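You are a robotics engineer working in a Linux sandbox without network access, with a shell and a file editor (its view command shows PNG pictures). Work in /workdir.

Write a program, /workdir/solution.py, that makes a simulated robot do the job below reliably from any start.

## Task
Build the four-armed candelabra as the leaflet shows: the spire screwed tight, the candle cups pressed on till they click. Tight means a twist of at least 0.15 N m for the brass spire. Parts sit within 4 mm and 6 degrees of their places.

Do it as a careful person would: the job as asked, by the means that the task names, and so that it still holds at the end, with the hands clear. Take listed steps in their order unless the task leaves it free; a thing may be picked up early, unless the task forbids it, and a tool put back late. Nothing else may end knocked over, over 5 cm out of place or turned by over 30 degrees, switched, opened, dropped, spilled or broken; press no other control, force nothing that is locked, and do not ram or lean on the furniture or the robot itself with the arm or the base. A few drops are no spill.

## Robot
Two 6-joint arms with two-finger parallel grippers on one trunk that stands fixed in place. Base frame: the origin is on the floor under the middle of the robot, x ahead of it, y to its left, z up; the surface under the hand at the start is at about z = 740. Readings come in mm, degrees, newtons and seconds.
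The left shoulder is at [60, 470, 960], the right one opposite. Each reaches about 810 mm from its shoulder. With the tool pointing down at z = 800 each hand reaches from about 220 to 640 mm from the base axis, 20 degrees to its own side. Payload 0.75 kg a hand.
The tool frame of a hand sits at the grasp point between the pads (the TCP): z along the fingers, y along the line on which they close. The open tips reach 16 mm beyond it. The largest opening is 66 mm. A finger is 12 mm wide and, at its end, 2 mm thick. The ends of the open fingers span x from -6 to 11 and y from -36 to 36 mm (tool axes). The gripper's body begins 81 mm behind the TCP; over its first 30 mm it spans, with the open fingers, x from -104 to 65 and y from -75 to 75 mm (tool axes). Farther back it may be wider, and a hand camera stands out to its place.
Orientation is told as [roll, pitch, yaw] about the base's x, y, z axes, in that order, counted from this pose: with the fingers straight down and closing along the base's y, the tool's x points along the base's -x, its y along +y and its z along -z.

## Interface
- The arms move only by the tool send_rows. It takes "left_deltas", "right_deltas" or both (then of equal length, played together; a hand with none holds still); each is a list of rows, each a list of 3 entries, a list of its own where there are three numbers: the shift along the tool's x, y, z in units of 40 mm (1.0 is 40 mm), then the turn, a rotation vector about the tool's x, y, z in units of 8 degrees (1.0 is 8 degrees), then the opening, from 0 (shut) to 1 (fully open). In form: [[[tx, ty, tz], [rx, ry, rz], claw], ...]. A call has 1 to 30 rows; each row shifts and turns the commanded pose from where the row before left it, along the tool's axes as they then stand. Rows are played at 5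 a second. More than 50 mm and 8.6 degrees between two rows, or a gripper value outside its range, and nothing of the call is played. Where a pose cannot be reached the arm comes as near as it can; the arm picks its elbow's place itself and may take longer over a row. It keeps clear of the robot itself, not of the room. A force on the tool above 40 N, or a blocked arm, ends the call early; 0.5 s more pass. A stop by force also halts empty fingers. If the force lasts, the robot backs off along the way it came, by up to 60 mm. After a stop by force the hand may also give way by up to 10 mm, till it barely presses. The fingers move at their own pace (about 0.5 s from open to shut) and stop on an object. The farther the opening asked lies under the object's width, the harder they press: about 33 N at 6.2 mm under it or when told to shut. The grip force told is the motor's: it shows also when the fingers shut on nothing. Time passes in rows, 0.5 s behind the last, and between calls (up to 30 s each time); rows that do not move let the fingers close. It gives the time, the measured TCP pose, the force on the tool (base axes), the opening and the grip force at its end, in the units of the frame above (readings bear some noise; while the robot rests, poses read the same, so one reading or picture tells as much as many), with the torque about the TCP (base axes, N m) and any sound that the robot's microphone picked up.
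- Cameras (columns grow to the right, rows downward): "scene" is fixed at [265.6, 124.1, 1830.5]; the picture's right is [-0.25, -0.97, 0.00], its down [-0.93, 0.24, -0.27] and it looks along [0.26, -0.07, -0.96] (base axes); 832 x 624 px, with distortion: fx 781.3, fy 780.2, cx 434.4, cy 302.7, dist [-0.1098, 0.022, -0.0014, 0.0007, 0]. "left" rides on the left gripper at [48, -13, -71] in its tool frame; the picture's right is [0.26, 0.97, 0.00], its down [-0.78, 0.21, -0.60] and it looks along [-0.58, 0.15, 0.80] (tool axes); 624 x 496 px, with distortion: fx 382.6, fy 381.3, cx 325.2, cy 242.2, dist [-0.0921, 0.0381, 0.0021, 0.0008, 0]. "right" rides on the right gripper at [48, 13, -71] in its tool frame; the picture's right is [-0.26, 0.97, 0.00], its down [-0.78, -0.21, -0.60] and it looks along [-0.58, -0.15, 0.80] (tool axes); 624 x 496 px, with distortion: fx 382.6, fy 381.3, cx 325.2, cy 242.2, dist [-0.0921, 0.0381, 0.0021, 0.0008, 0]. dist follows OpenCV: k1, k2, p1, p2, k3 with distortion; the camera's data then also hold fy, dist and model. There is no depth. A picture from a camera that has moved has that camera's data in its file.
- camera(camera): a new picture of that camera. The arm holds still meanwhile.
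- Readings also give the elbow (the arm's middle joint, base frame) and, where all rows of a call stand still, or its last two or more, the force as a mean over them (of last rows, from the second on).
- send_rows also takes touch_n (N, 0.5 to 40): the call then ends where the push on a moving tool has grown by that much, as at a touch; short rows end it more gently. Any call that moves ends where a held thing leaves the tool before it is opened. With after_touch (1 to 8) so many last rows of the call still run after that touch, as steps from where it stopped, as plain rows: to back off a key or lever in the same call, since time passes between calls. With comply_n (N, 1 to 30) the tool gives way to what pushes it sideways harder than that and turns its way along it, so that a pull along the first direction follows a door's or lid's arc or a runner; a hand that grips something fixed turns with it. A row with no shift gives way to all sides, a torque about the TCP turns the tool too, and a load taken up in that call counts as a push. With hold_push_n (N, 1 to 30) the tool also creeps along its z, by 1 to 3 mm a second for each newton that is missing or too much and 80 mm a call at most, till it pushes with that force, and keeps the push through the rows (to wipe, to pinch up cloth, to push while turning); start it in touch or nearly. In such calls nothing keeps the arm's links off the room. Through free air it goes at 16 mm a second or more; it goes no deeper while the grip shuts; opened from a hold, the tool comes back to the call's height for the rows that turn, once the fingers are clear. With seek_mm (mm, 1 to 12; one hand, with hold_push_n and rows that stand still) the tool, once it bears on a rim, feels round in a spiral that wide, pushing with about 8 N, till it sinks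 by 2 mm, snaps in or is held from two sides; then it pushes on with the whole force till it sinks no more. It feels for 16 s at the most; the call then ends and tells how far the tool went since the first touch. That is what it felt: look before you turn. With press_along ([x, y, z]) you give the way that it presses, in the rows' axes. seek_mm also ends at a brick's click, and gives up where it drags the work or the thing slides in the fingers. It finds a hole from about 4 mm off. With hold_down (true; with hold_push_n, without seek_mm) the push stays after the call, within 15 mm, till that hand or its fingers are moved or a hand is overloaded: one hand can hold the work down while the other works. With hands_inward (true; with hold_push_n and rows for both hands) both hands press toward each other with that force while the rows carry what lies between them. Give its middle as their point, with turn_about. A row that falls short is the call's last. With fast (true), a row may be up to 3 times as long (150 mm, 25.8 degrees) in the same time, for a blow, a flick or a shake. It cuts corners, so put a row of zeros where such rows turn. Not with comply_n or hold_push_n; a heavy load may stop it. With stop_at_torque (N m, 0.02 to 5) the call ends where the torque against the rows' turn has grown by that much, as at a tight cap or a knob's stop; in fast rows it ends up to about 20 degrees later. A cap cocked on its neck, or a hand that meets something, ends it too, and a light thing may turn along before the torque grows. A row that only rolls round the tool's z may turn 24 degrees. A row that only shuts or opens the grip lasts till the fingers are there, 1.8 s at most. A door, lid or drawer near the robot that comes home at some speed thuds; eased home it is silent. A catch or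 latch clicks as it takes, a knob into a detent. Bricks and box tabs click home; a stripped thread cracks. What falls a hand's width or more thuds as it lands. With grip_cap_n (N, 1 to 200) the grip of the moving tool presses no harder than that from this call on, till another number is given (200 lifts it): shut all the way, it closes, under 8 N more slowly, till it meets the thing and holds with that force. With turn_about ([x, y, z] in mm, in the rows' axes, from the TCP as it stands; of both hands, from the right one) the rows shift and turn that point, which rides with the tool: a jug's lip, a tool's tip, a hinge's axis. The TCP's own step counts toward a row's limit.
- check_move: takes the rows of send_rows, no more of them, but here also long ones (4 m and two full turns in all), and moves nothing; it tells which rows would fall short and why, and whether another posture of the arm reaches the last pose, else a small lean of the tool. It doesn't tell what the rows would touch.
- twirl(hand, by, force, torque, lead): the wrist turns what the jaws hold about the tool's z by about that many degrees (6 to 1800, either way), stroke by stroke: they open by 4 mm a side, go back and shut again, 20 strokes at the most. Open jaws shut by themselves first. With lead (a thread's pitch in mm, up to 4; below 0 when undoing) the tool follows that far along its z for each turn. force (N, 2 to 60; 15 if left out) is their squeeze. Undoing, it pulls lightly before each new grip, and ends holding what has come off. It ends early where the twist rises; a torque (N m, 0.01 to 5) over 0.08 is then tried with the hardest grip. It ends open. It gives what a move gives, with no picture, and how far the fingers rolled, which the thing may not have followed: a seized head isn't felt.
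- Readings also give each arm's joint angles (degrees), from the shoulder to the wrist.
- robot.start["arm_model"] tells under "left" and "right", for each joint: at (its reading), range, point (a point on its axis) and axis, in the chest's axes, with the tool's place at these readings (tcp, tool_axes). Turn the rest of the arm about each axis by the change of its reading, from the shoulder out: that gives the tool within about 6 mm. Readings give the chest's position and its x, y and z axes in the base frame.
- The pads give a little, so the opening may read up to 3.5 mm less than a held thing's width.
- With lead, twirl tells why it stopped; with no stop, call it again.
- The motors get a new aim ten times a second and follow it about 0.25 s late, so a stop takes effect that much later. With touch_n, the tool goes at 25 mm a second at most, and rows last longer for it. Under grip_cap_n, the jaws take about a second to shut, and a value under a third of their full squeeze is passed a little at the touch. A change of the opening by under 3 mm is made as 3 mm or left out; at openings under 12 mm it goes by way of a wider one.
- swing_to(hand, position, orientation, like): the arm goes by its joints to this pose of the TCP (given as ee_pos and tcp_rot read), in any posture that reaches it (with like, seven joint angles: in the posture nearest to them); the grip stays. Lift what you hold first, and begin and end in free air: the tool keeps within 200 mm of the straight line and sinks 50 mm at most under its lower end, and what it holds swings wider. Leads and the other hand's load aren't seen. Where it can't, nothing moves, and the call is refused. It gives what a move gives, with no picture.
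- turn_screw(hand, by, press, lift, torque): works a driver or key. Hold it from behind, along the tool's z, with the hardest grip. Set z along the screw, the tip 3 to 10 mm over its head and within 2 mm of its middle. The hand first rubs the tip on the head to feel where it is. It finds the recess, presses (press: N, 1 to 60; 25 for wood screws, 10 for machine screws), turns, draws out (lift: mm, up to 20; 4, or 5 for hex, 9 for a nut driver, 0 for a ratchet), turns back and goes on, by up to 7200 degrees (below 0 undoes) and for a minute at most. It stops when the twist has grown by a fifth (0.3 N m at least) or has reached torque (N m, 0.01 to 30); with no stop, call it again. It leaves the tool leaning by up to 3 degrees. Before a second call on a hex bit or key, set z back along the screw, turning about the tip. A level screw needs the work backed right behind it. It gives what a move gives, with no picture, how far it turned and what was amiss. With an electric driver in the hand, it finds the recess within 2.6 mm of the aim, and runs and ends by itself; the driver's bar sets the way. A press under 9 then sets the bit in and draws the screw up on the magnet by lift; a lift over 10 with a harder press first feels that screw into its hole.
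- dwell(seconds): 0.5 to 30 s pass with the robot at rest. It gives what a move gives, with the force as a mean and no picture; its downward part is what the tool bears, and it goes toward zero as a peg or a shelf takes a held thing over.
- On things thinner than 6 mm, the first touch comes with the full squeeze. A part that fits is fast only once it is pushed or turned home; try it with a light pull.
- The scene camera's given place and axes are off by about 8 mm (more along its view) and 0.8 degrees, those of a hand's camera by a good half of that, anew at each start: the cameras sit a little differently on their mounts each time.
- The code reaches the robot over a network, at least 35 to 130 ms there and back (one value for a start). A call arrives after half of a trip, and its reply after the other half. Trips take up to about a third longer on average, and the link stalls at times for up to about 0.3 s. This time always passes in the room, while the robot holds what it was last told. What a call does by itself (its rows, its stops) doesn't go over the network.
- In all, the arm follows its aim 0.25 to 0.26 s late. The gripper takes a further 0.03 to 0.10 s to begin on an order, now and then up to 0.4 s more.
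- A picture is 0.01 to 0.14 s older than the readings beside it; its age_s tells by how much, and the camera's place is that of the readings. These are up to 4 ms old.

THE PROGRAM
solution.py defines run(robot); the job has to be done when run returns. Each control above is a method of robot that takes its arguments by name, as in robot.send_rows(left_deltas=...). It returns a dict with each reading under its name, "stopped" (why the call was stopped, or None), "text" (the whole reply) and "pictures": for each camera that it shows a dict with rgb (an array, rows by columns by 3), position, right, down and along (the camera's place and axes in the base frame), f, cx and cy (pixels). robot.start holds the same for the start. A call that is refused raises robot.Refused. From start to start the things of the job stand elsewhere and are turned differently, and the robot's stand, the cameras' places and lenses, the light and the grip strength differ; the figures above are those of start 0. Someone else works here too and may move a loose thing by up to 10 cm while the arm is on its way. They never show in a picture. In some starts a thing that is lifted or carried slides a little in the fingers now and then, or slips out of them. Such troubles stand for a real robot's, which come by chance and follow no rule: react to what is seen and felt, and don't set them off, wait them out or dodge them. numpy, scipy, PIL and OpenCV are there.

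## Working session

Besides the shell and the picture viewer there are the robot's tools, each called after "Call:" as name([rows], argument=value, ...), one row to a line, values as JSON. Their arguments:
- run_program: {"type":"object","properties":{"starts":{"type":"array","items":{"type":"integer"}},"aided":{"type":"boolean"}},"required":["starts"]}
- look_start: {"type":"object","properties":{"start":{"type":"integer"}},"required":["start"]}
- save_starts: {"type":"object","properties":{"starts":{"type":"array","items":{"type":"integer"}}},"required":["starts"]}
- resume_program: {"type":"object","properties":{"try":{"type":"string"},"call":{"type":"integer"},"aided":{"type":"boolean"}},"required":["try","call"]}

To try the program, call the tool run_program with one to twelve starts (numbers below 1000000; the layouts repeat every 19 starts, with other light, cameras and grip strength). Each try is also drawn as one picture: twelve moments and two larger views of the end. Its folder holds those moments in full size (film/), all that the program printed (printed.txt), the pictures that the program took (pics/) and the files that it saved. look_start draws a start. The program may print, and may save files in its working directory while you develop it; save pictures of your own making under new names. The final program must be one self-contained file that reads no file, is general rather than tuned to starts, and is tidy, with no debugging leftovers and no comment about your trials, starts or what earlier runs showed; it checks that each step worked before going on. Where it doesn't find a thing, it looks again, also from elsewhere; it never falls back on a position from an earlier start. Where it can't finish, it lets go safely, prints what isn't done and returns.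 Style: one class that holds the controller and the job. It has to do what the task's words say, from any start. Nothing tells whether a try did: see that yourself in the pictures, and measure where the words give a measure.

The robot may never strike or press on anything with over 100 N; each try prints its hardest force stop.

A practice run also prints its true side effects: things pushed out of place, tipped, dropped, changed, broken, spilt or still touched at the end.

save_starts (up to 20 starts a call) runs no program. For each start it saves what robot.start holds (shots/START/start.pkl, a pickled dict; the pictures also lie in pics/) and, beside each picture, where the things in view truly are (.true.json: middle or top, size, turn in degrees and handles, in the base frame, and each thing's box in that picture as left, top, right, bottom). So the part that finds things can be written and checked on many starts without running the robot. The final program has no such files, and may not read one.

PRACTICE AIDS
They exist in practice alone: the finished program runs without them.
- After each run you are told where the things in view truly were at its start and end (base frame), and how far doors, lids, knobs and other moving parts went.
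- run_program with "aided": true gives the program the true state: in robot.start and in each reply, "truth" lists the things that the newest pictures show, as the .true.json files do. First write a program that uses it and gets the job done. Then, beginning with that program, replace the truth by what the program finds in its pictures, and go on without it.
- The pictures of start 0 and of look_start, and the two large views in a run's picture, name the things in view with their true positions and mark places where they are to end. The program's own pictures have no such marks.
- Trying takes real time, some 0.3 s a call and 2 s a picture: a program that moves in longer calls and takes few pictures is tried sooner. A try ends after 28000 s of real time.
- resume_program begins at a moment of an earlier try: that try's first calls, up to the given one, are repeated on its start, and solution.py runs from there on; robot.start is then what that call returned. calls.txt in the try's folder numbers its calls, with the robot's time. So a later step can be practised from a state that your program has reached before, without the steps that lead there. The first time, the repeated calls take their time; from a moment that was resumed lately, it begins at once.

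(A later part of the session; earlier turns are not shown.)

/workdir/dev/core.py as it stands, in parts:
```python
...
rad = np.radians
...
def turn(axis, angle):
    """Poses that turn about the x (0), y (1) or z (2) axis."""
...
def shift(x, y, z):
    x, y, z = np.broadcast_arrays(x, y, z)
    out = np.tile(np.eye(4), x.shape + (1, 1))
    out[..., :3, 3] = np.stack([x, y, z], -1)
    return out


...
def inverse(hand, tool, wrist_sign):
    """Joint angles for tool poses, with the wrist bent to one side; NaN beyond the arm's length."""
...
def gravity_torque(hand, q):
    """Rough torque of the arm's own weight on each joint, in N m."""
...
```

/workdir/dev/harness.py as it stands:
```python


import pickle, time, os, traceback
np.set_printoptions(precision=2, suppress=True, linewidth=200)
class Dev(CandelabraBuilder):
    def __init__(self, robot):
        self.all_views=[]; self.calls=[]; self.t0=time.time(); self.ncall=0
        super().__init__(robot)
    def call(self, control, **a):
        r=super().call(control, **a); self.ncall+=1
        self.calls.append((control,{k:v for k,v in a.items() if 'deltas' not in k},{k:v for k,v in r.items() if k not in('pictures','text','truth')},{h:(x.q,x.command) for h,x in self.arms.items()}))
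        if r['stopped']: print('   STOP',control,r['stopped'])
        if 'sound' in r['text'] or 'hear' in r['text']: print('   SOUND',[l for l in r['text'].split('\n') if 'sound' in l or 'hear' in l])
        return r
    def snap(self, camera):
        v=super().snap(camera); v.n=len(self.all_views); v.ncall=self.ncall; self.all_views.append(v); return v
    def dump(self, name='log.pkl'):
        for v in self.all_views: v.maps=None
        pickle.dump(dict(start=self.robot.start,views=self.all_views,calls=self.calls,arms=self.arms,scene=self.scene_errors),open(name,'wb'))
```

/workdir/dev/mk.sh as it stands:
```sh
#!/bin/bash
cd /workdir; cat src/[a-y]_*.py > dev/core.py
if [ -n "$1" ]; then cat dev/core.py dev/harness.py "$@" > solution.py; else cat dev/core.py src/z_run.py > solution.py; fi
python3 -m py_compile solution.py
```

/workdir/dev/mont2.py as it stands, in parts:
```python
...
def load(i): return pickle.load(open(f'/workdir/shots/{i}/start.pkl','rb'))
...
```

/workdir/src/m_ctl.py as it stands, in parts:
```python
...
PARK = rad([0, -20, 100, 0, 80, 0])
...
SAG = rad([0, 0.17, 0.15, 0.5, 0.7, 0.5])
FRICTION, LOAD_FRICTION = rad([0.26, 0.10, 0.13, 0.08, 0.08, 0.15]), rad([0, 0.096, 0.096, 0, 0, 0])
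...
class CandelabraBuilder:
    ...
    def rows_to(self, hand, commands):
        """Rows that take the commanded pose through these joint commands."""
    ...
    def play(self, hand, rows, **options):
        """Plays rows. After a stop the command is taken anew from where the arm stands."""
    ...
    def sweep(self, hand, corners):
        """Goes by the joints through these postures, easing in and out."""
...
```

```bash
cd /workdir; python3 - <<'E'
import pickle,numpy as np
np.set_printoptions(precision=2,suppress=True,linewidth=200,formatter={'float':lambda x:'%5.2f'%x})
L=pickle.load(open('runs/007_start0/log.pkl','rb')); C=L['calls']
for h,rng in(('left',range(23,48)),('right',range(97,110))):
  for i in rng:
    q,c=np.degrees(C[i][3][h]); q0,c0=np.degrees(C[i-1][3][h])
    print(i,'dc',c-c0,'dq',q-q0,'e',q-c,C[i][2][h+'_wrist_force'])
E
```

```text
23 dc [-0.66  0.86  5.34  0.83 -5.50  0.00] dq [-0.08  0.82  4.27  0.27 -5.25  0.22] e [ 0.54  0.64 -0.19 -0.36  0.43  0.02] [0.7, -1.4, 3.5]
24 dc [-0.10  0.04  0.20 -0.75 -0.13 -0.61] dq [-0.25  0.10  0.15 -0.17 -0.15 -0.20] e [ 0.39  0.70 -0.24  0.22  0.41  0.43] [-0.6, -1.4, 2.4]
25 dc [ 0.57 -1.15  0.05  0.00  0.00  0.00] dq [ 0.01  0.05  0.02 -0.22  0.06 -0.22] e [-0.17  1.90 -0.27  0.00  0.47  0.22] [6.2, -4.5, -0.4]
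26 dc [ 0.13 -0.11  0.03  0.56  0.00  0.58] dq [ 0.04 -0.28  0.32  0.50 -0.23  0.01] e [-0.27  1.74  0.02 -0.06  0.23 -0.36] [7.6, -6.9, 1.7]
27 dc [ 0.10  1.20 -1.13 -0.58  0.25  0.16] dq [ 0.04  0.02 -0.05 -0.28  0.08  0.11] e [-0.33  0.56  1.10  0.24  0.06 -0.41] [-6.1, 6.5, -2.1]
28 dc [ 0.06  0.15 -0.24  0.00  0.12  0.00] dq [-0.01  0.02 -0.15  0.02 -0.03  0.04] e [-0.39  0.43  1.19  0.26 -0.09 -0.36] [-7.4, 7.6, -2.9]
29 dc [ 0.03  0.46 -0.58  0.00  0.31  0.00] dq [ 0.09  0.61 -0.80  0.02  0.52  0.08] e [-0.33  0.59  0.97  0.27  0.12 -0.28] [-6.5, 8.4, -2.5]
30 dc [-0.78 -1.31  1.18 -0.02 -0.49  0.00] dq [-0.13 -0.27  0.55 -0.16 -0.66  0.27] e [ 0.32  1.63  0.35  0.13 -0.05 -0.01] [8.1, -8.3, 0.9]
31 dc [ 0.71  1.16 -0.95  0.30  0.28 -0.83] dq [ 0.19 -0.05 -0.06 -0.01  0.32 -0.21] e [-0.20  0.42  1.25 -0.18 -0.01  0.61] [-7.7, 7.9, -2.0]
32 dc [-0.65  0.17 -0.27  0.12  0.13 -0.17] dq [-0.16  0.21 -0.25  0.33  0.07 -0.62] e [ 0.29  0.46  1.26  0.02 -0.07  0.16] [-7.6, 7.0, -3.1]
33 dc [ 0.53 -1.21  0.00 -0.31  0.07  1.01] dq [ 0.02  0.04 -0.16 -0.28  0.13  0.54] e [-0.22  1.71  1.10  0.06 -0.00 -0.31] [1.9, -1.1, -2.8]
34 dc [ 0.00 -0.08  0.89  0.10 -0.03  0.00] dq [ 0.01 -0.13  0.02  0.09  0.04  0.09] e [-0.20  1.65  0.23  0.04  0.07 -0.22] [7.0, -6.1, 0.3]
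35 dc [ 0.00  1.68  1.44  0.00 -1.86 -0.55] dq [ 0.00  0.32  1.24  0.05 -1.72 -0.06] e [-0.20  0.29  0.02  0.09  0.21  0.27] [0.9, -1.6, 2.8]
36 dc [ 0.00  0.17  0.20 -0.04 -0.14  0.00] dq [-0.02  0.41  0.05 -0.04  0.02 -0.05] e [-0.22  0.53 -0.13  0.09  0.37  0.22] [0.6, -0.6, 3.1]
37 dc [ 0.00 -1.36  0.15  0.00 -0.16  0.00] dq [ 0.00  0.03  0.01  0.09 -0.05 -0.21] e [-0.22  1.93 -0.27  0.17  0.48  0.01] [5.8, -5.6, -0.5]
38 dc [ 0.00 -0.27  0.14 -0.03 -0.11  0.47] dq [ 0.02 -0.42  0.39 -0.01 -0.37  0.02] e [-0.20  1.77 -0.02  0.19  0.22 -0.45] [8.0, -7.3, 0.0]
39 dc [ 0.00  1.39 -1.52 -0.10  0.48  0.13] dq [ 0.02  0.01 -0.37 -0.23  0.19  0.64] e [-0.18  0.39  1.14  0.06 -0.06  0.05] [-6.9, 7.9, -1.7]
40 dc [-0.49  0.14  1.27  0.15  0.06 -0.72] dq [-0.00  0.28  0.23  0.04  0.23 -0.45] e [ 0.32  0.53  0.10 -0.05  0.11  0.32] [-1.5, 0.1, 1.9]
41 dc [ 0.60 -1.37  0.47  0.09 -0.87  0.00] dq [-0.03  0.04  0.25  0.22 -0.64 -0.08] e [-0.31  1.94 -0.12  0.08  0.34  0.23] [7.7, -7.5, 0.9]
42 dc [ 0.09 -0.17  0.22 -0.11 -0.12  0.31] dq [ 0.06 -0.19  0.16 -0.02 -0.03 -0.02] e [-0.35  1.92 -0.17  0.17  0.43 -0.10] [9.0, -7.0, 0.4]
43 dc [ 0.04  1.41  0.05 -0.11 -0.08  0.15] dq [ 0.15  0.23  0.12 -0.15 -0.20  0.25] e [-0.24  0.74 -0.11  0.13  0.31  0.01] [1.6, 0.5, 3.8]
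44 dc [-0.67 -1.39 -1.31  0.00  0.32  0.00] dq [-0.04 -0.07 -0.27 -0.01  0.14  0.08] e [ 0.39  2.06  0.93  0.13  0.13  0.08] [-0.4, 0.4, -5.4]
45 dc [-0.08 -0.14  1.24  0.00  0.00 -0.41] dq [-0.27 -0.31  0.35  0.08 -0.08 -0.35] e [ 0.20  1.88  0.04  0.21  0.05  0.15] [8.0, -7.8, 0.4]
46 dc [ 0.63  1.32 -1.04  0.00 -0.02  0.31] dq [ 0.30  0.08 -0.06 -0.20  0.01  0.43] e [-0.13  0.64  1.01  0.00  0.08  0.27] [-7.0, 7.0, -0.8]
47 dc [-17.02 -24.98 31.84 26.80 -37.95 -81.77] dq [-16.46 -24.38 30.63 25.92 -37.25 -81.09] e [ 0.42  1.24 -0.20 -0.88  0.78  0.94] [7.7, -4.4, 0.7]
97 dc [-0.70  1.33  5.21 -0.68 -5.31 -0.48] dq [-0.31  2.00  3.22 -0.44 -4.51 -0.65] e [ 0.26  0.91 -0.47  0.00  0.70  0.29] [0.0, 0.6, 2.2]
98 dc [ 0.61 -1.70  0.56  0.50 -0.80  0.73] dq [ 0.10 -0.20  0.63  0.34 -1.07  0.04] e [-0.26  2.42 -0.40 -0.16  0.44 -0.41] [8.4, 6.3, 0.2]
99 dc [ 0.13 -0.47 -1.98 -0.24  0.71  0.13] dq [ 0.13 -0.82 -0.81 -0.09  0.41  0.07] e [-0.26  2.06  0.77 -0.01  0.14 -0.47] [1.5, 1.1, -3.0]
100 dc [ 0.00  1.50  1.90  0.00 -0.44  0.00] dq [-0.01  0.17  1.22 -0.01 -0.71  0.01] e [-0.27  0.72  0.09 -0.03 -0.12 -0.46] [0.1, -0.5, 2.5]
101 dc [ 0.00  0.19 -1.17  0.00  0.29  0.00] dq [ 0.01  0.33 -0.53 -0.01  0.54  0.01] e [-0.26  0.86  0.73 -0.03  0.13 -0.45] [-6.7, -6.9, -3.3]
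102 dc [ 0.00 -1.34  0.68  0.00  0.00  0.00] dq [ 0.01  0.11 -0.18 -0.01  0.24  0.01] e [-0.25  2.31 -0.13 -0.04  0.37 -0.45] [6.1, 5.6, -0.7]
103 dc [-0.74 -0.16  0.09  0.20  0.32 -0.93] dq [-0.05 -0.42  0.25  0.08 -0.20 -0.08] e [ 0.45  2.05  0.03 -0.16 -0.15  0.40] [7.8, 8.4, -0.3]
104 dc [-0.19  1.45 -0.86  0.00  0.00  0.00] dq [-0.41 -0.03  0.11 -0.00  0.08 -0.31] e [ 0.22  0.57  1.00 -0.16 -0.07  0.10] [-6.1, -4.2, -1.8]
105 dc [ 0.70  0.29 -0.27  0.00  0.03  0.76] dq [ 0.22  0.33 -0.35  0.02  0.13  0.21] e [-0.25  0.62  0.91 -0.14  0.03 -0.45] [-5.1, -6.5, -1.4]
106 dc [ 0.00  0.39  2.28  0.00 -1.92 -0.99] dq [ 0.02  0.39  1.26 -0.03 -1.60 -0.02] e [-0.23  0.63 -0.10 -0.17  0.35  0.52] [1.8, 0.0, 3.4]
107 dc [-0.48  0.00  0.13  0.00 -0.32  0.00] dq [ 0.02  0.18  0.22 -0.04 -0.43 -0.39] e [ 0.27  0.81 -0.02 -0.21  0.24  0.13] [1.1, 1.3, 2.6]
108 dc [-0.05 -1.44 -1.01  0.04  0.23  0.86] dq [-0.08 -0.13 -0.12  0.17 -0.07  0.48] e [ 0.24  2.12  0.87 -0.08 -0.05 -0.24] [0.6, 0.8, -4.7]
109 dc [ 0.53 -0.06  0.93 -0.14  0.18 -0.98] dq [ 0.02 -0.22  0.14  0.02  0.19 -0.49] e [-0.27  1.96  0.08  0.08 -0.04  0.24] [8.4, 6.6, 0.0]
```

```bash
cd /workdir; cat > dev/exp2.py <<'E'
Dev.setup=lambda self: None
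def run(robot):
    b=Dev(robot); rng=np.random.default_rng(0); h='left'; arm=b.arms[h]
    try:
        b.sweep('right',[PARK])
        T=shift(330,60,1000)@turn(2,-.7)@turn(1,np.pi-.6)
        q0=inverse(h,T,1); b.sweep(h,[q0]); tq=gravity_torque(h,q0); f=(FRICTION+LOAD_FRICTION*abs(tq))+rad([0,0,0,.05,.05,.1]); sag=SAG*tq
        print(np.degrees(q0),np.degrees(f))
        D=rad(1.)
        allj=np.ones(6); wr=np.array([0,0,0,1,1,1.])
        prof={'fast':(allj,[-(f+D*.6),f]),'decel':(allj,[-(f+D*.7),f-D*.5,f-D*.15,f]),'slow':(allj,[-(f+D*.7),-(f+D*.7),f-D*.6,f-D*.4,f-D*.2,f]),
          'fastcentre':(allj,[-(f+D*.6),f,f,f*0]),
          'dither':(allj,[(-1)**k*(f*a+rad(.4)*(a-.6)) for k,a in enumerate([1.6,1.45,1.3,1.15,1.,.85,.7])]+[f*0]),
          'wfast':(wr,[-(f+D*.6),f]),'wdecel':(wr,[-(f+D*.7),f-D*.5,f-D*.15,f]),
          'wdither':(wr,[(-1)**k*(f*a+rad(.4)*(a-.6)) for k,a in enumerate([2,1.7,1.45,1.2,1.,.8,.6])]+[f*0]),
          'wdither4':(wr,[(-1)**k*(f*a+rad(.4)*(a-.6)) for k,a in enumerate([2,1.5,1.1,.7])]+[f*0]),
          'q1':(np.eye(6)[0],[-(f+D*.4),f]),'q1dith':(np.eye(6)[0],[(-1)**k*f*a for k,a in enumerate([2.2,1.8,1.5,1.25,1.,.8])]+[f*0]),
          'q3':(np.eye(6)[2],[-(f+D*.4),f])}
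        for name,(m,P) in prof.items():
            E=[];t=b.reply['time_s']
            for i in range(10):
                q=np.where(m>0,q0+rad(.25)*rng.normal(size=6),arm.q)
                b.play(h,b.rows_to(h,[q-sag+p*m*[1,1,-1,1,1,1] for p in P])); E.append(np.degrees(arm.q-q))
            E=np.array(E); print(f'{name:10s}','sd',E.std(0),'mean',E.mean(0),'t %.1f'%((b.reply['time_s']-t)/10))
    finally: b.dump()
E
dev/mk.sh dev/exp2.py
```

```text
(no output)
```

Call:
run_program(starts=[3])

```text
start 3: the program ran to its end; ended at 180 s after 122 calls; force stops 0; side effects: none; picture: runs/008_start3/film.png
truly, at the start (base frame, mm): candelabra foot middle [481.0, -72.0, 845.0], turned 119.0 degrees; baluster stem middle [484.0, 359.0, 773.0], turned 86.0 degrees; four-way hub middle [623.0, 227.0, 772.0], turned 99.0 degrees; copper knop middle [549.0, 145.0, 769.0], turned -1.0 degrees; scroll arm middle [466.0, 308.0, 794.0], turned -178.0 degrees; drip pan middle [450.0, -208.0, 765.0], turned -88.0 degrees; scroll arm middle [588.0, 330.0, 760.0], turned 19.0 degrees; drip pan middle [453.0, -298.0, 765.0], turned -88.0 degrees; scroll arm middle [389.0, 224.0, 757.0], turned 98.0 degrees; drip pan middle [535.0, -205.0, 765.0], turned -88.0 degrees; scroll arm middle [390.0, 71.0, 755.0], turned -5.0 degrees; drip pan middle [538.0, -295.0, 765.0], turned -88.0 degrees; brass spire middle [536.0, 60.0, 762.0], turned 100.0 degrees; candle cup middle [676.0, -138.0, 752.0], turned 5.0 degrees; candle cup middle [640.0, -55.0, 765.0], turned 175.0 degrees; candle cup middle [626.0, -313.0, 765.0], turned 11.0 degrees
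truly, at the end (base frame, mm): candelabra foot middle [481.0, -72.0, 845.0], turned 119.0 degrees; baluster stem middle [484.0, 359.0, 773.0], turned 86.0 degrees; four-way hub middle [623.0, 227.0, 772.0], turned 99.0 degrees; copper knop middle [549.0, 145.0, 769.0], turned -1.0 degrees; scroll arm middle [466.0, 308.0, 794.0], turned -178.0 degrees; drip pan middle [450.0, -208.0, 765.0], turned -88.0 degrees; scroll arm middle [588.0, 330.0, 760.0], turned 19.0 degrees; drip pan middle [453.0, -298.0, 765.0], turned -88.0 degrees; scroll arm middle [389.0, 224.0, 757.0], turned 98.0 degrees; drip pan middle [535.0, -205.0, 765.0], turned -88.0 degrees; scroll arm middle [390.0, 71.0, 755.0], turned -5.0 degrees; drip pan middle [538.0, -295.0, 765.0], turned -88.0 degrees; brass spire middle [536.0, 60.0, 762.0], turned 100.0 degrees; candle cup middle [676.0, -138.0, 752.0], turned 5.0 degrees; candle cup middle [640.0, -55.0, 765.0], turned 175.0 degrees; candle cup middle [626.0, -313.0, 765.0], turned 11.0 degrees
[ 61.42   7.17  99.37 -17.75  42.34  31.16] [0.26 0.64 0.48 0.13 0.13 0.25]
fast       sd [0.07 0.07 0.12 0.16 0.16 0.18] mean [-0.02  0.26  0.05 -0.12  0.02  0.23] t 1.0
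decel      sd [0.07 0.05 0.1  0.21 0.16 0.24] mean [-0.13  0.16  0.16 -0.03 -0.22  0.08] t 1.4
slow       sd [0.09 0.1  0.16 0.22 0.22 0.23] mean [-0.08  0.07  0.22  0.01 -0.13  0.15] t 1.8
fastcentre sd [0.11 0.09 0.12 0.17 0.1  0.27] mean [ 0.01  0.01  0.18  0.08 -0.05  0.22] t 1.4
dither     sd [0.06 0.08 0.08 0.16 0.18 0.22] mean [ 0.14  0.09  0.11 -0.1  -0.06  0.15] t 2.2
wfast      sd [0.01 0.03 0.03 0.22 0.08 0.17] mean [-0.01 -0.    0.02  0.16 -0.18 -0.13] t 1.0
wdecel     sd [0.02 0.03 0.03 0.16 0.14 0.13] mean [ 0.   -0.01  0.03  0.22 -0.16 -0.18] t 1.4
wdither    sd [0.02 0.01 0.06 0.16 0.14 0.11] mean [-0.   -0.01  0.11  0.06 -0.2  -0.14] t 2.2
wdither4   sd [0.02 0.03 0.05 0.16 0.18 0.1 ] mean [-0.   -0.01  0.04  0.11 -0.25 -0.21] t 1.6
q1         sd [0.1  0.02 0.03 0.27 0.15 0.27] mean [-0.12 -0.    0.03  0.27 -0.25 -0.34] t 1.0
q1dith     sd [0.13 0.03 0.06 0.23 0.14 0.22] mean [-0.16 -0.01  0.08  0.37 -0.31 -0.44] t 2.0
q3         sd [0.01 0.03 0.16 0.3  0.13 0.37] mean [-0.   -0.    0.21  0.38 -0.08 -0.34] t 1.0
```

```bash
cd /workdir; python3 - <<'E'
import pickle,numpy as np
np.set_printoptions(precision=2,suppress=True,linewidth=200,formatter={'float':lambda x:'%5.2f'%x})
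L=pickle.load(open('runs/008_start3/log.pkl','rb')); C=L['calls']; h='left'
for i in list(range(52,62))+list(range(92,102))+list(range(112,122)):
    q,c=np.degrees(C[i][3][h]); q0,c0=np.degrees(C[i-1][3][h])
    print(i,'dc',c-c0,'dq',q-q0,'e',q-c,np.round(np.delete(C[i][2][h+'_joint angles'],2)-q,2)[3:],C[i][2][h+'_ft_torque'])
E
```

```text
52 dc [ 0.19  0.07  0.33 -0.89  0.51  0.04] dq [-0.01  0.01  0.08 -0.49  0.26 -0.48] e [-0.01  0.96  0.63  0.24 -0.13 -0.38] [-0.01  0.04 -0.03] [-0.02, -0.1, -0.08]
53 dc [-0.01  0.01  0.08  1.05 -0.13 -0.11] dq [-0.02 -0.01  0.03  0.50 -0.20  0.20] e [-0.02  0.94  0.58 -0.31 -0.20 -0.07] [-0.01  0.03 -0.02] [-0.01, -0.15, -0.11]
54 dc [-0.02 -0.01  0.03 -0.06 -0.14  0.04] dq [ 0.01  0.03 -0.00  0.25  0.15 -0.14] e [ 0.01  0.98  0.55  0.01  0.09 -0.25] [ 0.03 -0.02  0.02] [0.09, -0.06, -0.04]
55 dc [ 0.01  0.03 -0.00 -0.18 -0.07  0.15] dq [-0.00 -0.01 -0.01  0.11 -0.23 -0.01] e [-0.00  0.94  0.54  0.30 -0.07 -0.41] [ 0.02  0.02  0.02] [-0.06, -0.08, -0.02]
56 dc [-0.00 -0.01 -0.01  0.05  0.29 -0.15] dq [-0.03 -0.04  0.06 -0.15  0.22 -0.04] e [-0.03  0.91  0.62  0.10 -0.14 -0.30] [-0.03 -0.01 -0.04] [0.02, 0.06, -0.02]
57 dc [-0.03 -0.04  0.06  0.04  0.07 -0.01] dq [ 0.01  0.04 -0.03  0.40  0.16 -0.34] e [ 0.01  1.00  0.52  0.47 -0.05 -0.63] [-0.02  0.03 -0.00] [-0.02, 0.01, -0.02]
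58 dc [ 0.01  0.04 -0.03 -0.37 -0.35  0.14] dq [-0.00 -0.05  0.02 -0.49 -0.47  0.11] e [-0.00  0.90  0.58  0.34 -0.17 -0.66] [-0.03  0.00 -0.01] [-0.06, -0.12, -0.11]
59 dc [-0.00 -0.05  0.02  0.07  0.21 -0.06] dq [ 0.01  0.03  0.01 -0.24  0.38  0.20] e [ 0.01  0.98  0.57  0.03 -0.01 -0.40] [ 0.01  0.02 -0.00] [-0.02, -0.09, -0.14]
60 dc [ 0.01  0.03  0.01  0.86 -0.05 -0.21] dq [-0.01  0.02 -0.01  0.84 -0.03 -0.07] e [-0.01  0.97  0.55  0.00  0.01 -0.26] [-0.03  0.06 -0.03] [0.06, -0.02, -0.04]
61 dc [-0.01  0.02 -0.01 -0.45  0.31  0.47] dq [-0.02 -0.05  0.04 -0.61  0.25  0.28] e [-0.02  0.90  0.59 -0.16 -0.05 -0.44] [-0.01  0.01 -0.02] [-0.03, -0.13, -0.12]
92 dc [ 0.34  0.00  0.01  0.35  0.02 -0.21] dq [-0.07  0.02 -0.01  0.80 -0.28 -0.72] e [-0.42  0.97  0.54  0.87 -0.04 -0.72] [-0.00  0.01 -0.00] [0.1, 0.06, 0.1]
93 dc [ 0.06  0.02 -0.01  0.80 -0.28 -0.72] dq [-0.02 -0.02  0.09  0.18 -0.48 -0.26] e [-0.50  0.94  0.64  0.25 -0.25 -0.26] [ 0.01 -0.01 -0.04] [0.06, 0.05, 0.01]
94 dc [ 0.10 -0.02  0.09  0.18 -0.48 -0.26] dq [ 0.27 -0.03  0.03 -0.10 -0.29  0.08] e [-0.33  0.92  0.59 -0.03 -0.06  0.08] [ 0.01 -0.02 -0.01] [0.12, 0.11, -0.02]
95 dc [ 0.15 -0.03  0.03 -0.10 -0.29  0.08] dq [ 0.07  0.01 -0.01 -0.01 -0.05 -0.01] e [-0.41  0.97  0.54  0.06  0.19 -0.01] [ 0.02  0.03 -0.00] [-0.11, 0.03, -0.07]
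96 dc [-0.28  0.01 -0.01 -0.01 -0.05 -0.01] dq [-0.12  0.04  0.04  0.60 -0.08 -0.70] e [-0.25  0.99  0.59  0.67  0.15 -0.70] [ 0.02  0.02  0.00] [-0.07, -0.06, -0.01]
97 dc [ 0.23  0.04  0.04  0.60 -0.08 -0.70] dq [ 0.00 -0.01  0.00  0.24 -0.10 -0.10] e [-0.48  0.94  0.56  0.30  0.13 -0.10] [-0.01  0.02 -0.00] [-0.07, -0.02, 0.03]
98 dc [-0.24 -0.01  0.00  0.24 -0.10 -0.10] dq [-0.08 -0.04  0.02  0.09 -0.29 -0.30] e [-0.32  0.91  0.57  0.16 -0.06 -0.30] [-0.00  0.01  0.00] [-0.01, 0.06, -0.07]
99 dc [ 0.01 -0.04  0.02  0.09 -0.29 -0.30] dq [-0.01 -0.02  0.08  0.20 -0.50 -0.40] e [-0.34  0.93  0.63  0.27 -0.26 -0.40] [-0.00  0.01  0.01] [0.09, 0.06, 0.07]
100 dc [-0.22 -0.02  0.08  0.20 -0.50 -0.40] dq [-0.12  0.02  0.02  0.49 -0.18 -0.67] e [-0.25  0.97  0.58  0.56  0.06 -0.67] [ 0.01 -0.01 -0.02] [-0.06, -0.04, 0.02]
101 dc [ 0.42  0.02  0.02  0.49 -0.18 -0.67] dq [ 0.12 -0.01  0.02  0.22 -0.24 -0.31] e [-0.55  0.94  0.57  0.29 -0.01 -0.31] [-0.01  0.03 -0.01] [0.12, 0.09, -0.03]
112 dc [-0.26 -0.01 -3.10  0.31 -0.54 -0.41] dq [-0.01  0.03 -2.23  0.49 -0.38 -0.71] e [-0.01  0.98  1.50  0.56 -0.15 -0.71] [ 0.00  0.02  0.00] [-0.09, -0.06, 0.0]
113 dc [-0.01  0.03 -0.85  0.49 -0.38 -0.71] dq [ 0.01 -0.01 -1.09  0.16 -0.06 -0.05] e [ 0.01  0.94  1.26  0.22  0.18 -0.05] [-0.05 -0.02 -0.05] [0.06, 0.07, 0.03]
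114 dc [ 0.01 -0.01 -0.02  0.16 -0.06 -0.05] dq [-0.00  0.00  0.05  0.16 -0.16 -0.03] e [-0.00  0.96  1.32  0.23  0.08 -0.03] [-0.02  0.04 -0.02] [-0.17, 0.04, 0.05]
115 dc [-0.00  0.00 -0.02  0.16 -0.16 -0.03] dq [-0.01 -0.02 -0.02  0.96 -0.08 -1.01] e [-0.01  0.93  1.32  1.03  0.16 -1.01] [ 0.02  0.01 -0.01] [0.08, 0.02, 0.02]
116 dc [-0.01 -0.02  0.63  0.96 -0.08 -1.01] dq [-0.01 -0.01  0.31  0.55 -0.01 -0.26] e [-0.01  0.94  1.00  0.62  0.23 -0.26] [-0.03  0.02 -0.05] [-0.05, -0.04, 0.04]
117 dc [-0.01 -0.01 -0.61  0.55 -0.01 -0.26] dq [-0.01  0.02 -0.24  0.35 -0.17 -0.14] e [-0.01  0.97  1.37  0.42  0.06 -0.14] [ 0.02 -0.01 -0.00] [-0.09, -0.03, 0.06]
118 dc [-0.01  0.02  0.23  0.35 -0.17 -0.14] dq [ 0.01 -0.02  0.14  0.04 -0.01 -0.00] e [ 0.01  0.93  1.28  0.11  0.23 -0.00] [-0.02 -0.00 -0.00] [0.02, -0.04, -0.01]
119 dc [ 0.01 -0.02  0.08  0.04 -0.01 -0.00] dq [-0.01  0.00 -0.07  0.32  0.09 -0.46] e [-0.01  0.96  1.14  0.39  0.32 -0.46] [-0.04  0.01 -0.04] [0.05, -0.01, 0.06]
120 dc [-0.01  0.00 -0.10  0.32  0.09 -0.46] dq [ 0.01  0.04 -0.30  0.74  0.08 -0.83] e [ 0.01  1.00  0.94  0.81  0.31 -0.83] [ 0.02  0.04 -0.01] [0.06, 0.06, 0.04]
121 dc [ 0.01  0.04  0.20  0.74  0.08 -0.83] dq [-0.01 -0.06  0.60 -0.00 -0.06  0.09] e [-0.01  0.89  1.34  0.07  0.17  0.09] [ 0.02  0.00 -0.00] [0.05, 0.1, 0.04]
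```

```bash
cd /workdir; ls; ls src dev runs view; cat src/a_kin.py
```

```text
__pycache__
dev
pics
runs
shots
solution.py
src
start0
view
dev:
__pycache__
base.py
core.py
design.py
exp1.py
exp2.py
fitkin.py
harness.py
k2.py
mk.sh
mont.py
mont2.py
sfm.py
sheet.py

runs:
002_start1
003_start0
004_start6
005_start6
006_start6
007_start0
007_start1
007_start2
008_start3

src:
a_kin.py
b_cam.py
m_ctl.py

view:
a.png
b.png
m.png
m0.png
m1.png
m2.png
m3.png
m4.png
"""Builds the four-armed candelabra with two soft arms and three cameras.

The robot first calibrates its joints and cameras from its own pictures. It then finds the
parts by fitting their outlines to the pictures, and assembles them in the leaflet's order.
Lengths are in mm, angles in radians; a pose is a 4 x 4 matrix in the base frame.
"""
from types import SimpleNamespace

import cv2
import numpy as np
from scipy import sparse
from scipy.spatial import cKDTree
from scipy.spatial.transform import Rotation

rad = np.radians
HANDS = ("left", "right")
SIDE = {"left": -1, "right": 1}
OTHER = {"left": "right", "right": "left"}
UP = np.array([0.0, 0.0, 1.0])
TABLE = 740.0
OPEN = 66.0

# ---------------------------------------------------------------- poses


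def unit(v):
    v = np.asarray(v, float)
    return v / np.maximum(np.linalg.norm(v, axis=-1, keepdims=True), 1e-12)


def norm(v):
    return np.linalg.norm(v, axis=-1)


def turn(axis, angle):
    """Poses that turn about the x (0), y (1) or z (2) axis."""
    angle = np.asarray(angle, float)
    out = np.tile(np.eye(4), angle.shape + (1, 1))
    i, j = (axis + 1) % 3, (axis + 2) % 3
    out[..., i, i] = out[..., j, j] = np.cos(angle)
    out[..., j, i] = np.sin(angle)
    out[..., i, j] = -np.sin(angle)
    return out


def shift(x, y, z):
    x, y, z = np.broadcast_arrays(x, y, z)
    out = np.tile(np.eye(4), x.shape + (1, 1))
    out[..., :3, 3] = np.stack([x, y, z], -1)
    return out


def pose_of(rotation, place):
    out = shift(*place)
    out[:3, :3] = rotation
    return out


def facing(z, x, place):
    """The pose with this z axis whose x axis is nearest to x."""
    z = unit(z)
    x = unit(x - z * np.dot(x, z))
    return pose_of(np.column_stack([x, np.cross(z, x), z]), place)


def invert(pose):
    out = np.array(pose, float)
    out[..., :3, :3] = np.swapaxes(pose[..., :3, :3], -1, -2)
    out[..., :3, 3] = -np.einsum("...ji,...j->...i", pose[..., :3, :3], pose[..., :3, 3])
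    return out


def carry(pose, points):
    return points @ np.swapaxes(pose[..., :3, :3], -1, -2) + pose[..., None, :3, 3]


def nudged(pose, step):
    """The pose shifted by step[:3] and turned about its origin by step[3:], in base axes."""
    return pose_of(Rotation.from_rotvec(step[3:]).as_matrix() @ pose[:3, :3], pose[:3, 3] + step[:3])


def step_between(start, end):
    spin = Rotation.from_matrix(end[:3, :3] @ start[:3, :3].T).as_rotvec()
    return np.r_[end[:3, 3] - start[:3, 3], spin]


def angle_between(a, b):
    return np.arccos(np.clip(np.sum(unit(a) * unit(b), -1), -1, 1))


# ---------------------------------------------------------------- the arms

UPPER_ARM, ELBOW_CRANK, FOREARM, HAND_LENGTH = 305.9, rad(11.23), 300.0, 199.75
JOINT_MIN = rad([-170, -100, 4, -171, -101, -171])
JOINT_MAX = rad([170, 69.5, 174, 171, 122, 171])
FINGERS_DOWN = np.diag([-1.0, 1.0, -1.0])


def shoulder(hand):
    return np.array([60.0, -470.0 * SIDE[hand], 960.0])


def links(hand, q):
    """Poses of the elbow, the wrist and the tool for joint angles q (..., 6)."""
    q, s = np.asarray(q, float), SIDE[hand]
    crank = shift(UPPER_ARM * np.sin(ELBOW_CRANK), 0, UPPER_ARM * np.cos(ELBOW_CRANK))
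    elbow = shift(*shoulder(hand)) @ turn(2, s * q[..., 0]) @ turn(1, q[..., 1]) @ crank
    elbow = elbow @ turn(1, q[..., 2] - np.pi / 2)
    wrist = elbow @ shift(FOREARM, 0, 0) @ turn(0, s * q[..., 3])
    tool = wrist @ turn(1, q[..., 4]) @ turn(0, s * q[..., 5]) @ shift(HAND_LENGTH, 0, 0)
    return elbow, wrist, tool @ turn(1, np.pi / 2)


def forward(hand, q):
    return links(hand, q)[2]


def inverse(hand, tool, wrist_sign):
    """Joint angles for tool poses, with the wrist bent to one side; NaN beyond the arm's length."""
    s = SIDE[hand]
    w = tool[..., :3, 3] - HAND_LENGTH * tool[..., :3, 2] - shoulder(hand)
    bearing, r, d = np.arctan2(w[..., 1], w[..., 0]), norm(w[..., :2]), norm(w)
    with np.errstate(invalid="ignore"):
        at_shoulder = np.arccos((UPPER_ARM**2 + d**2 - FOREARM**2) / (2 * UPPER_ARM * d))
        at_elbow = np.arccos((UPPER_ARM**2 + FOREARM**2 - d**2) / (2 * UPPER_ARM * FOREARM))
    q2 = np.arctan2(r, w[..., 2]) - at_shoulder - ELBOW_CRANK
    q3 = np.pi - at_elbow + ELBOW_CRANK
    m = turn(1, np.pi / 2 - q2 - q3) @ turn(2, -bearing) @ tool @ turn(1, -np.pi / 2)
    q4 = np.arctan2(wrist_sign * m[..., 1, 0], -wrist_sign * m[..., 2, 0])
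    q5 = wrist_sign * np.arccos(np.clip(m[..., 0, 0], -1, 1))
    q6 = np.arctan2(wrist_sign * m[..., 0, 1], wrist_sign * m[..., 0, 2])
    return np.stack([s * bearing, q2, q3, s * q4, q5, s * q6], -1)


def jacobian(hand, q):
    """How the tool's place and turn follow each joint (6 x 6)."""
    tool, moved = forward(hand, q), forward(hand, q + 1e-5 * np.eye(6))
    return np.column_stack([step_between(tool, m) for m in moved]) / 1e-5


def gravity_torque(hand, q):
    """Rough torque of the arm's own weight on each joint, in N m."""
    def energy(angles):
        elbow, wrist, tool = links(hand, angles)
        gripper = tool[..., 2, 3] - 110 * tool[..., 2, 2] - 8 * tool[..., 2, 0]
        return 9.81e-3 * (0.83 * elbow[..., 2, 3] + 0.48 * wrist[..., 2, 3] + 0.7 * gripper)
    q = np.asarray(q, float)[..., None, :]
    return (energy(q) - energy(q + 1e-4 * np.eye(6))) / 1e-4


def read_pose(reply, hand):
    spin = Rotation.from_euler("xyz", reply[hand + "_tcp_rot"], degrees=True).as_matrix()
    return pose_of(spin @ FINGERS_DOWN, reply[hand + "_ee_pos"])


def read_joints(reply, hand):
    """Motor angles, refined beyond their rounding by the finer reading of the tool's place."""
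    q = rad(np.delete(reply[hand + "_joint angles"], 2))
    weight = 1 / np.r_[[0.07] * 3, rad([0.04] * 9)]
    lever = np.vstack([jacobian(hand, q), np.eye(6)])
    miss = np.r_[step_between(forward(hand, q), read_pose(reply, hand)), np.zeros(6)]
    return q + np.linalg.lstsq(lever * weight[:, None], miss * weight, rcond=None)[0]
```

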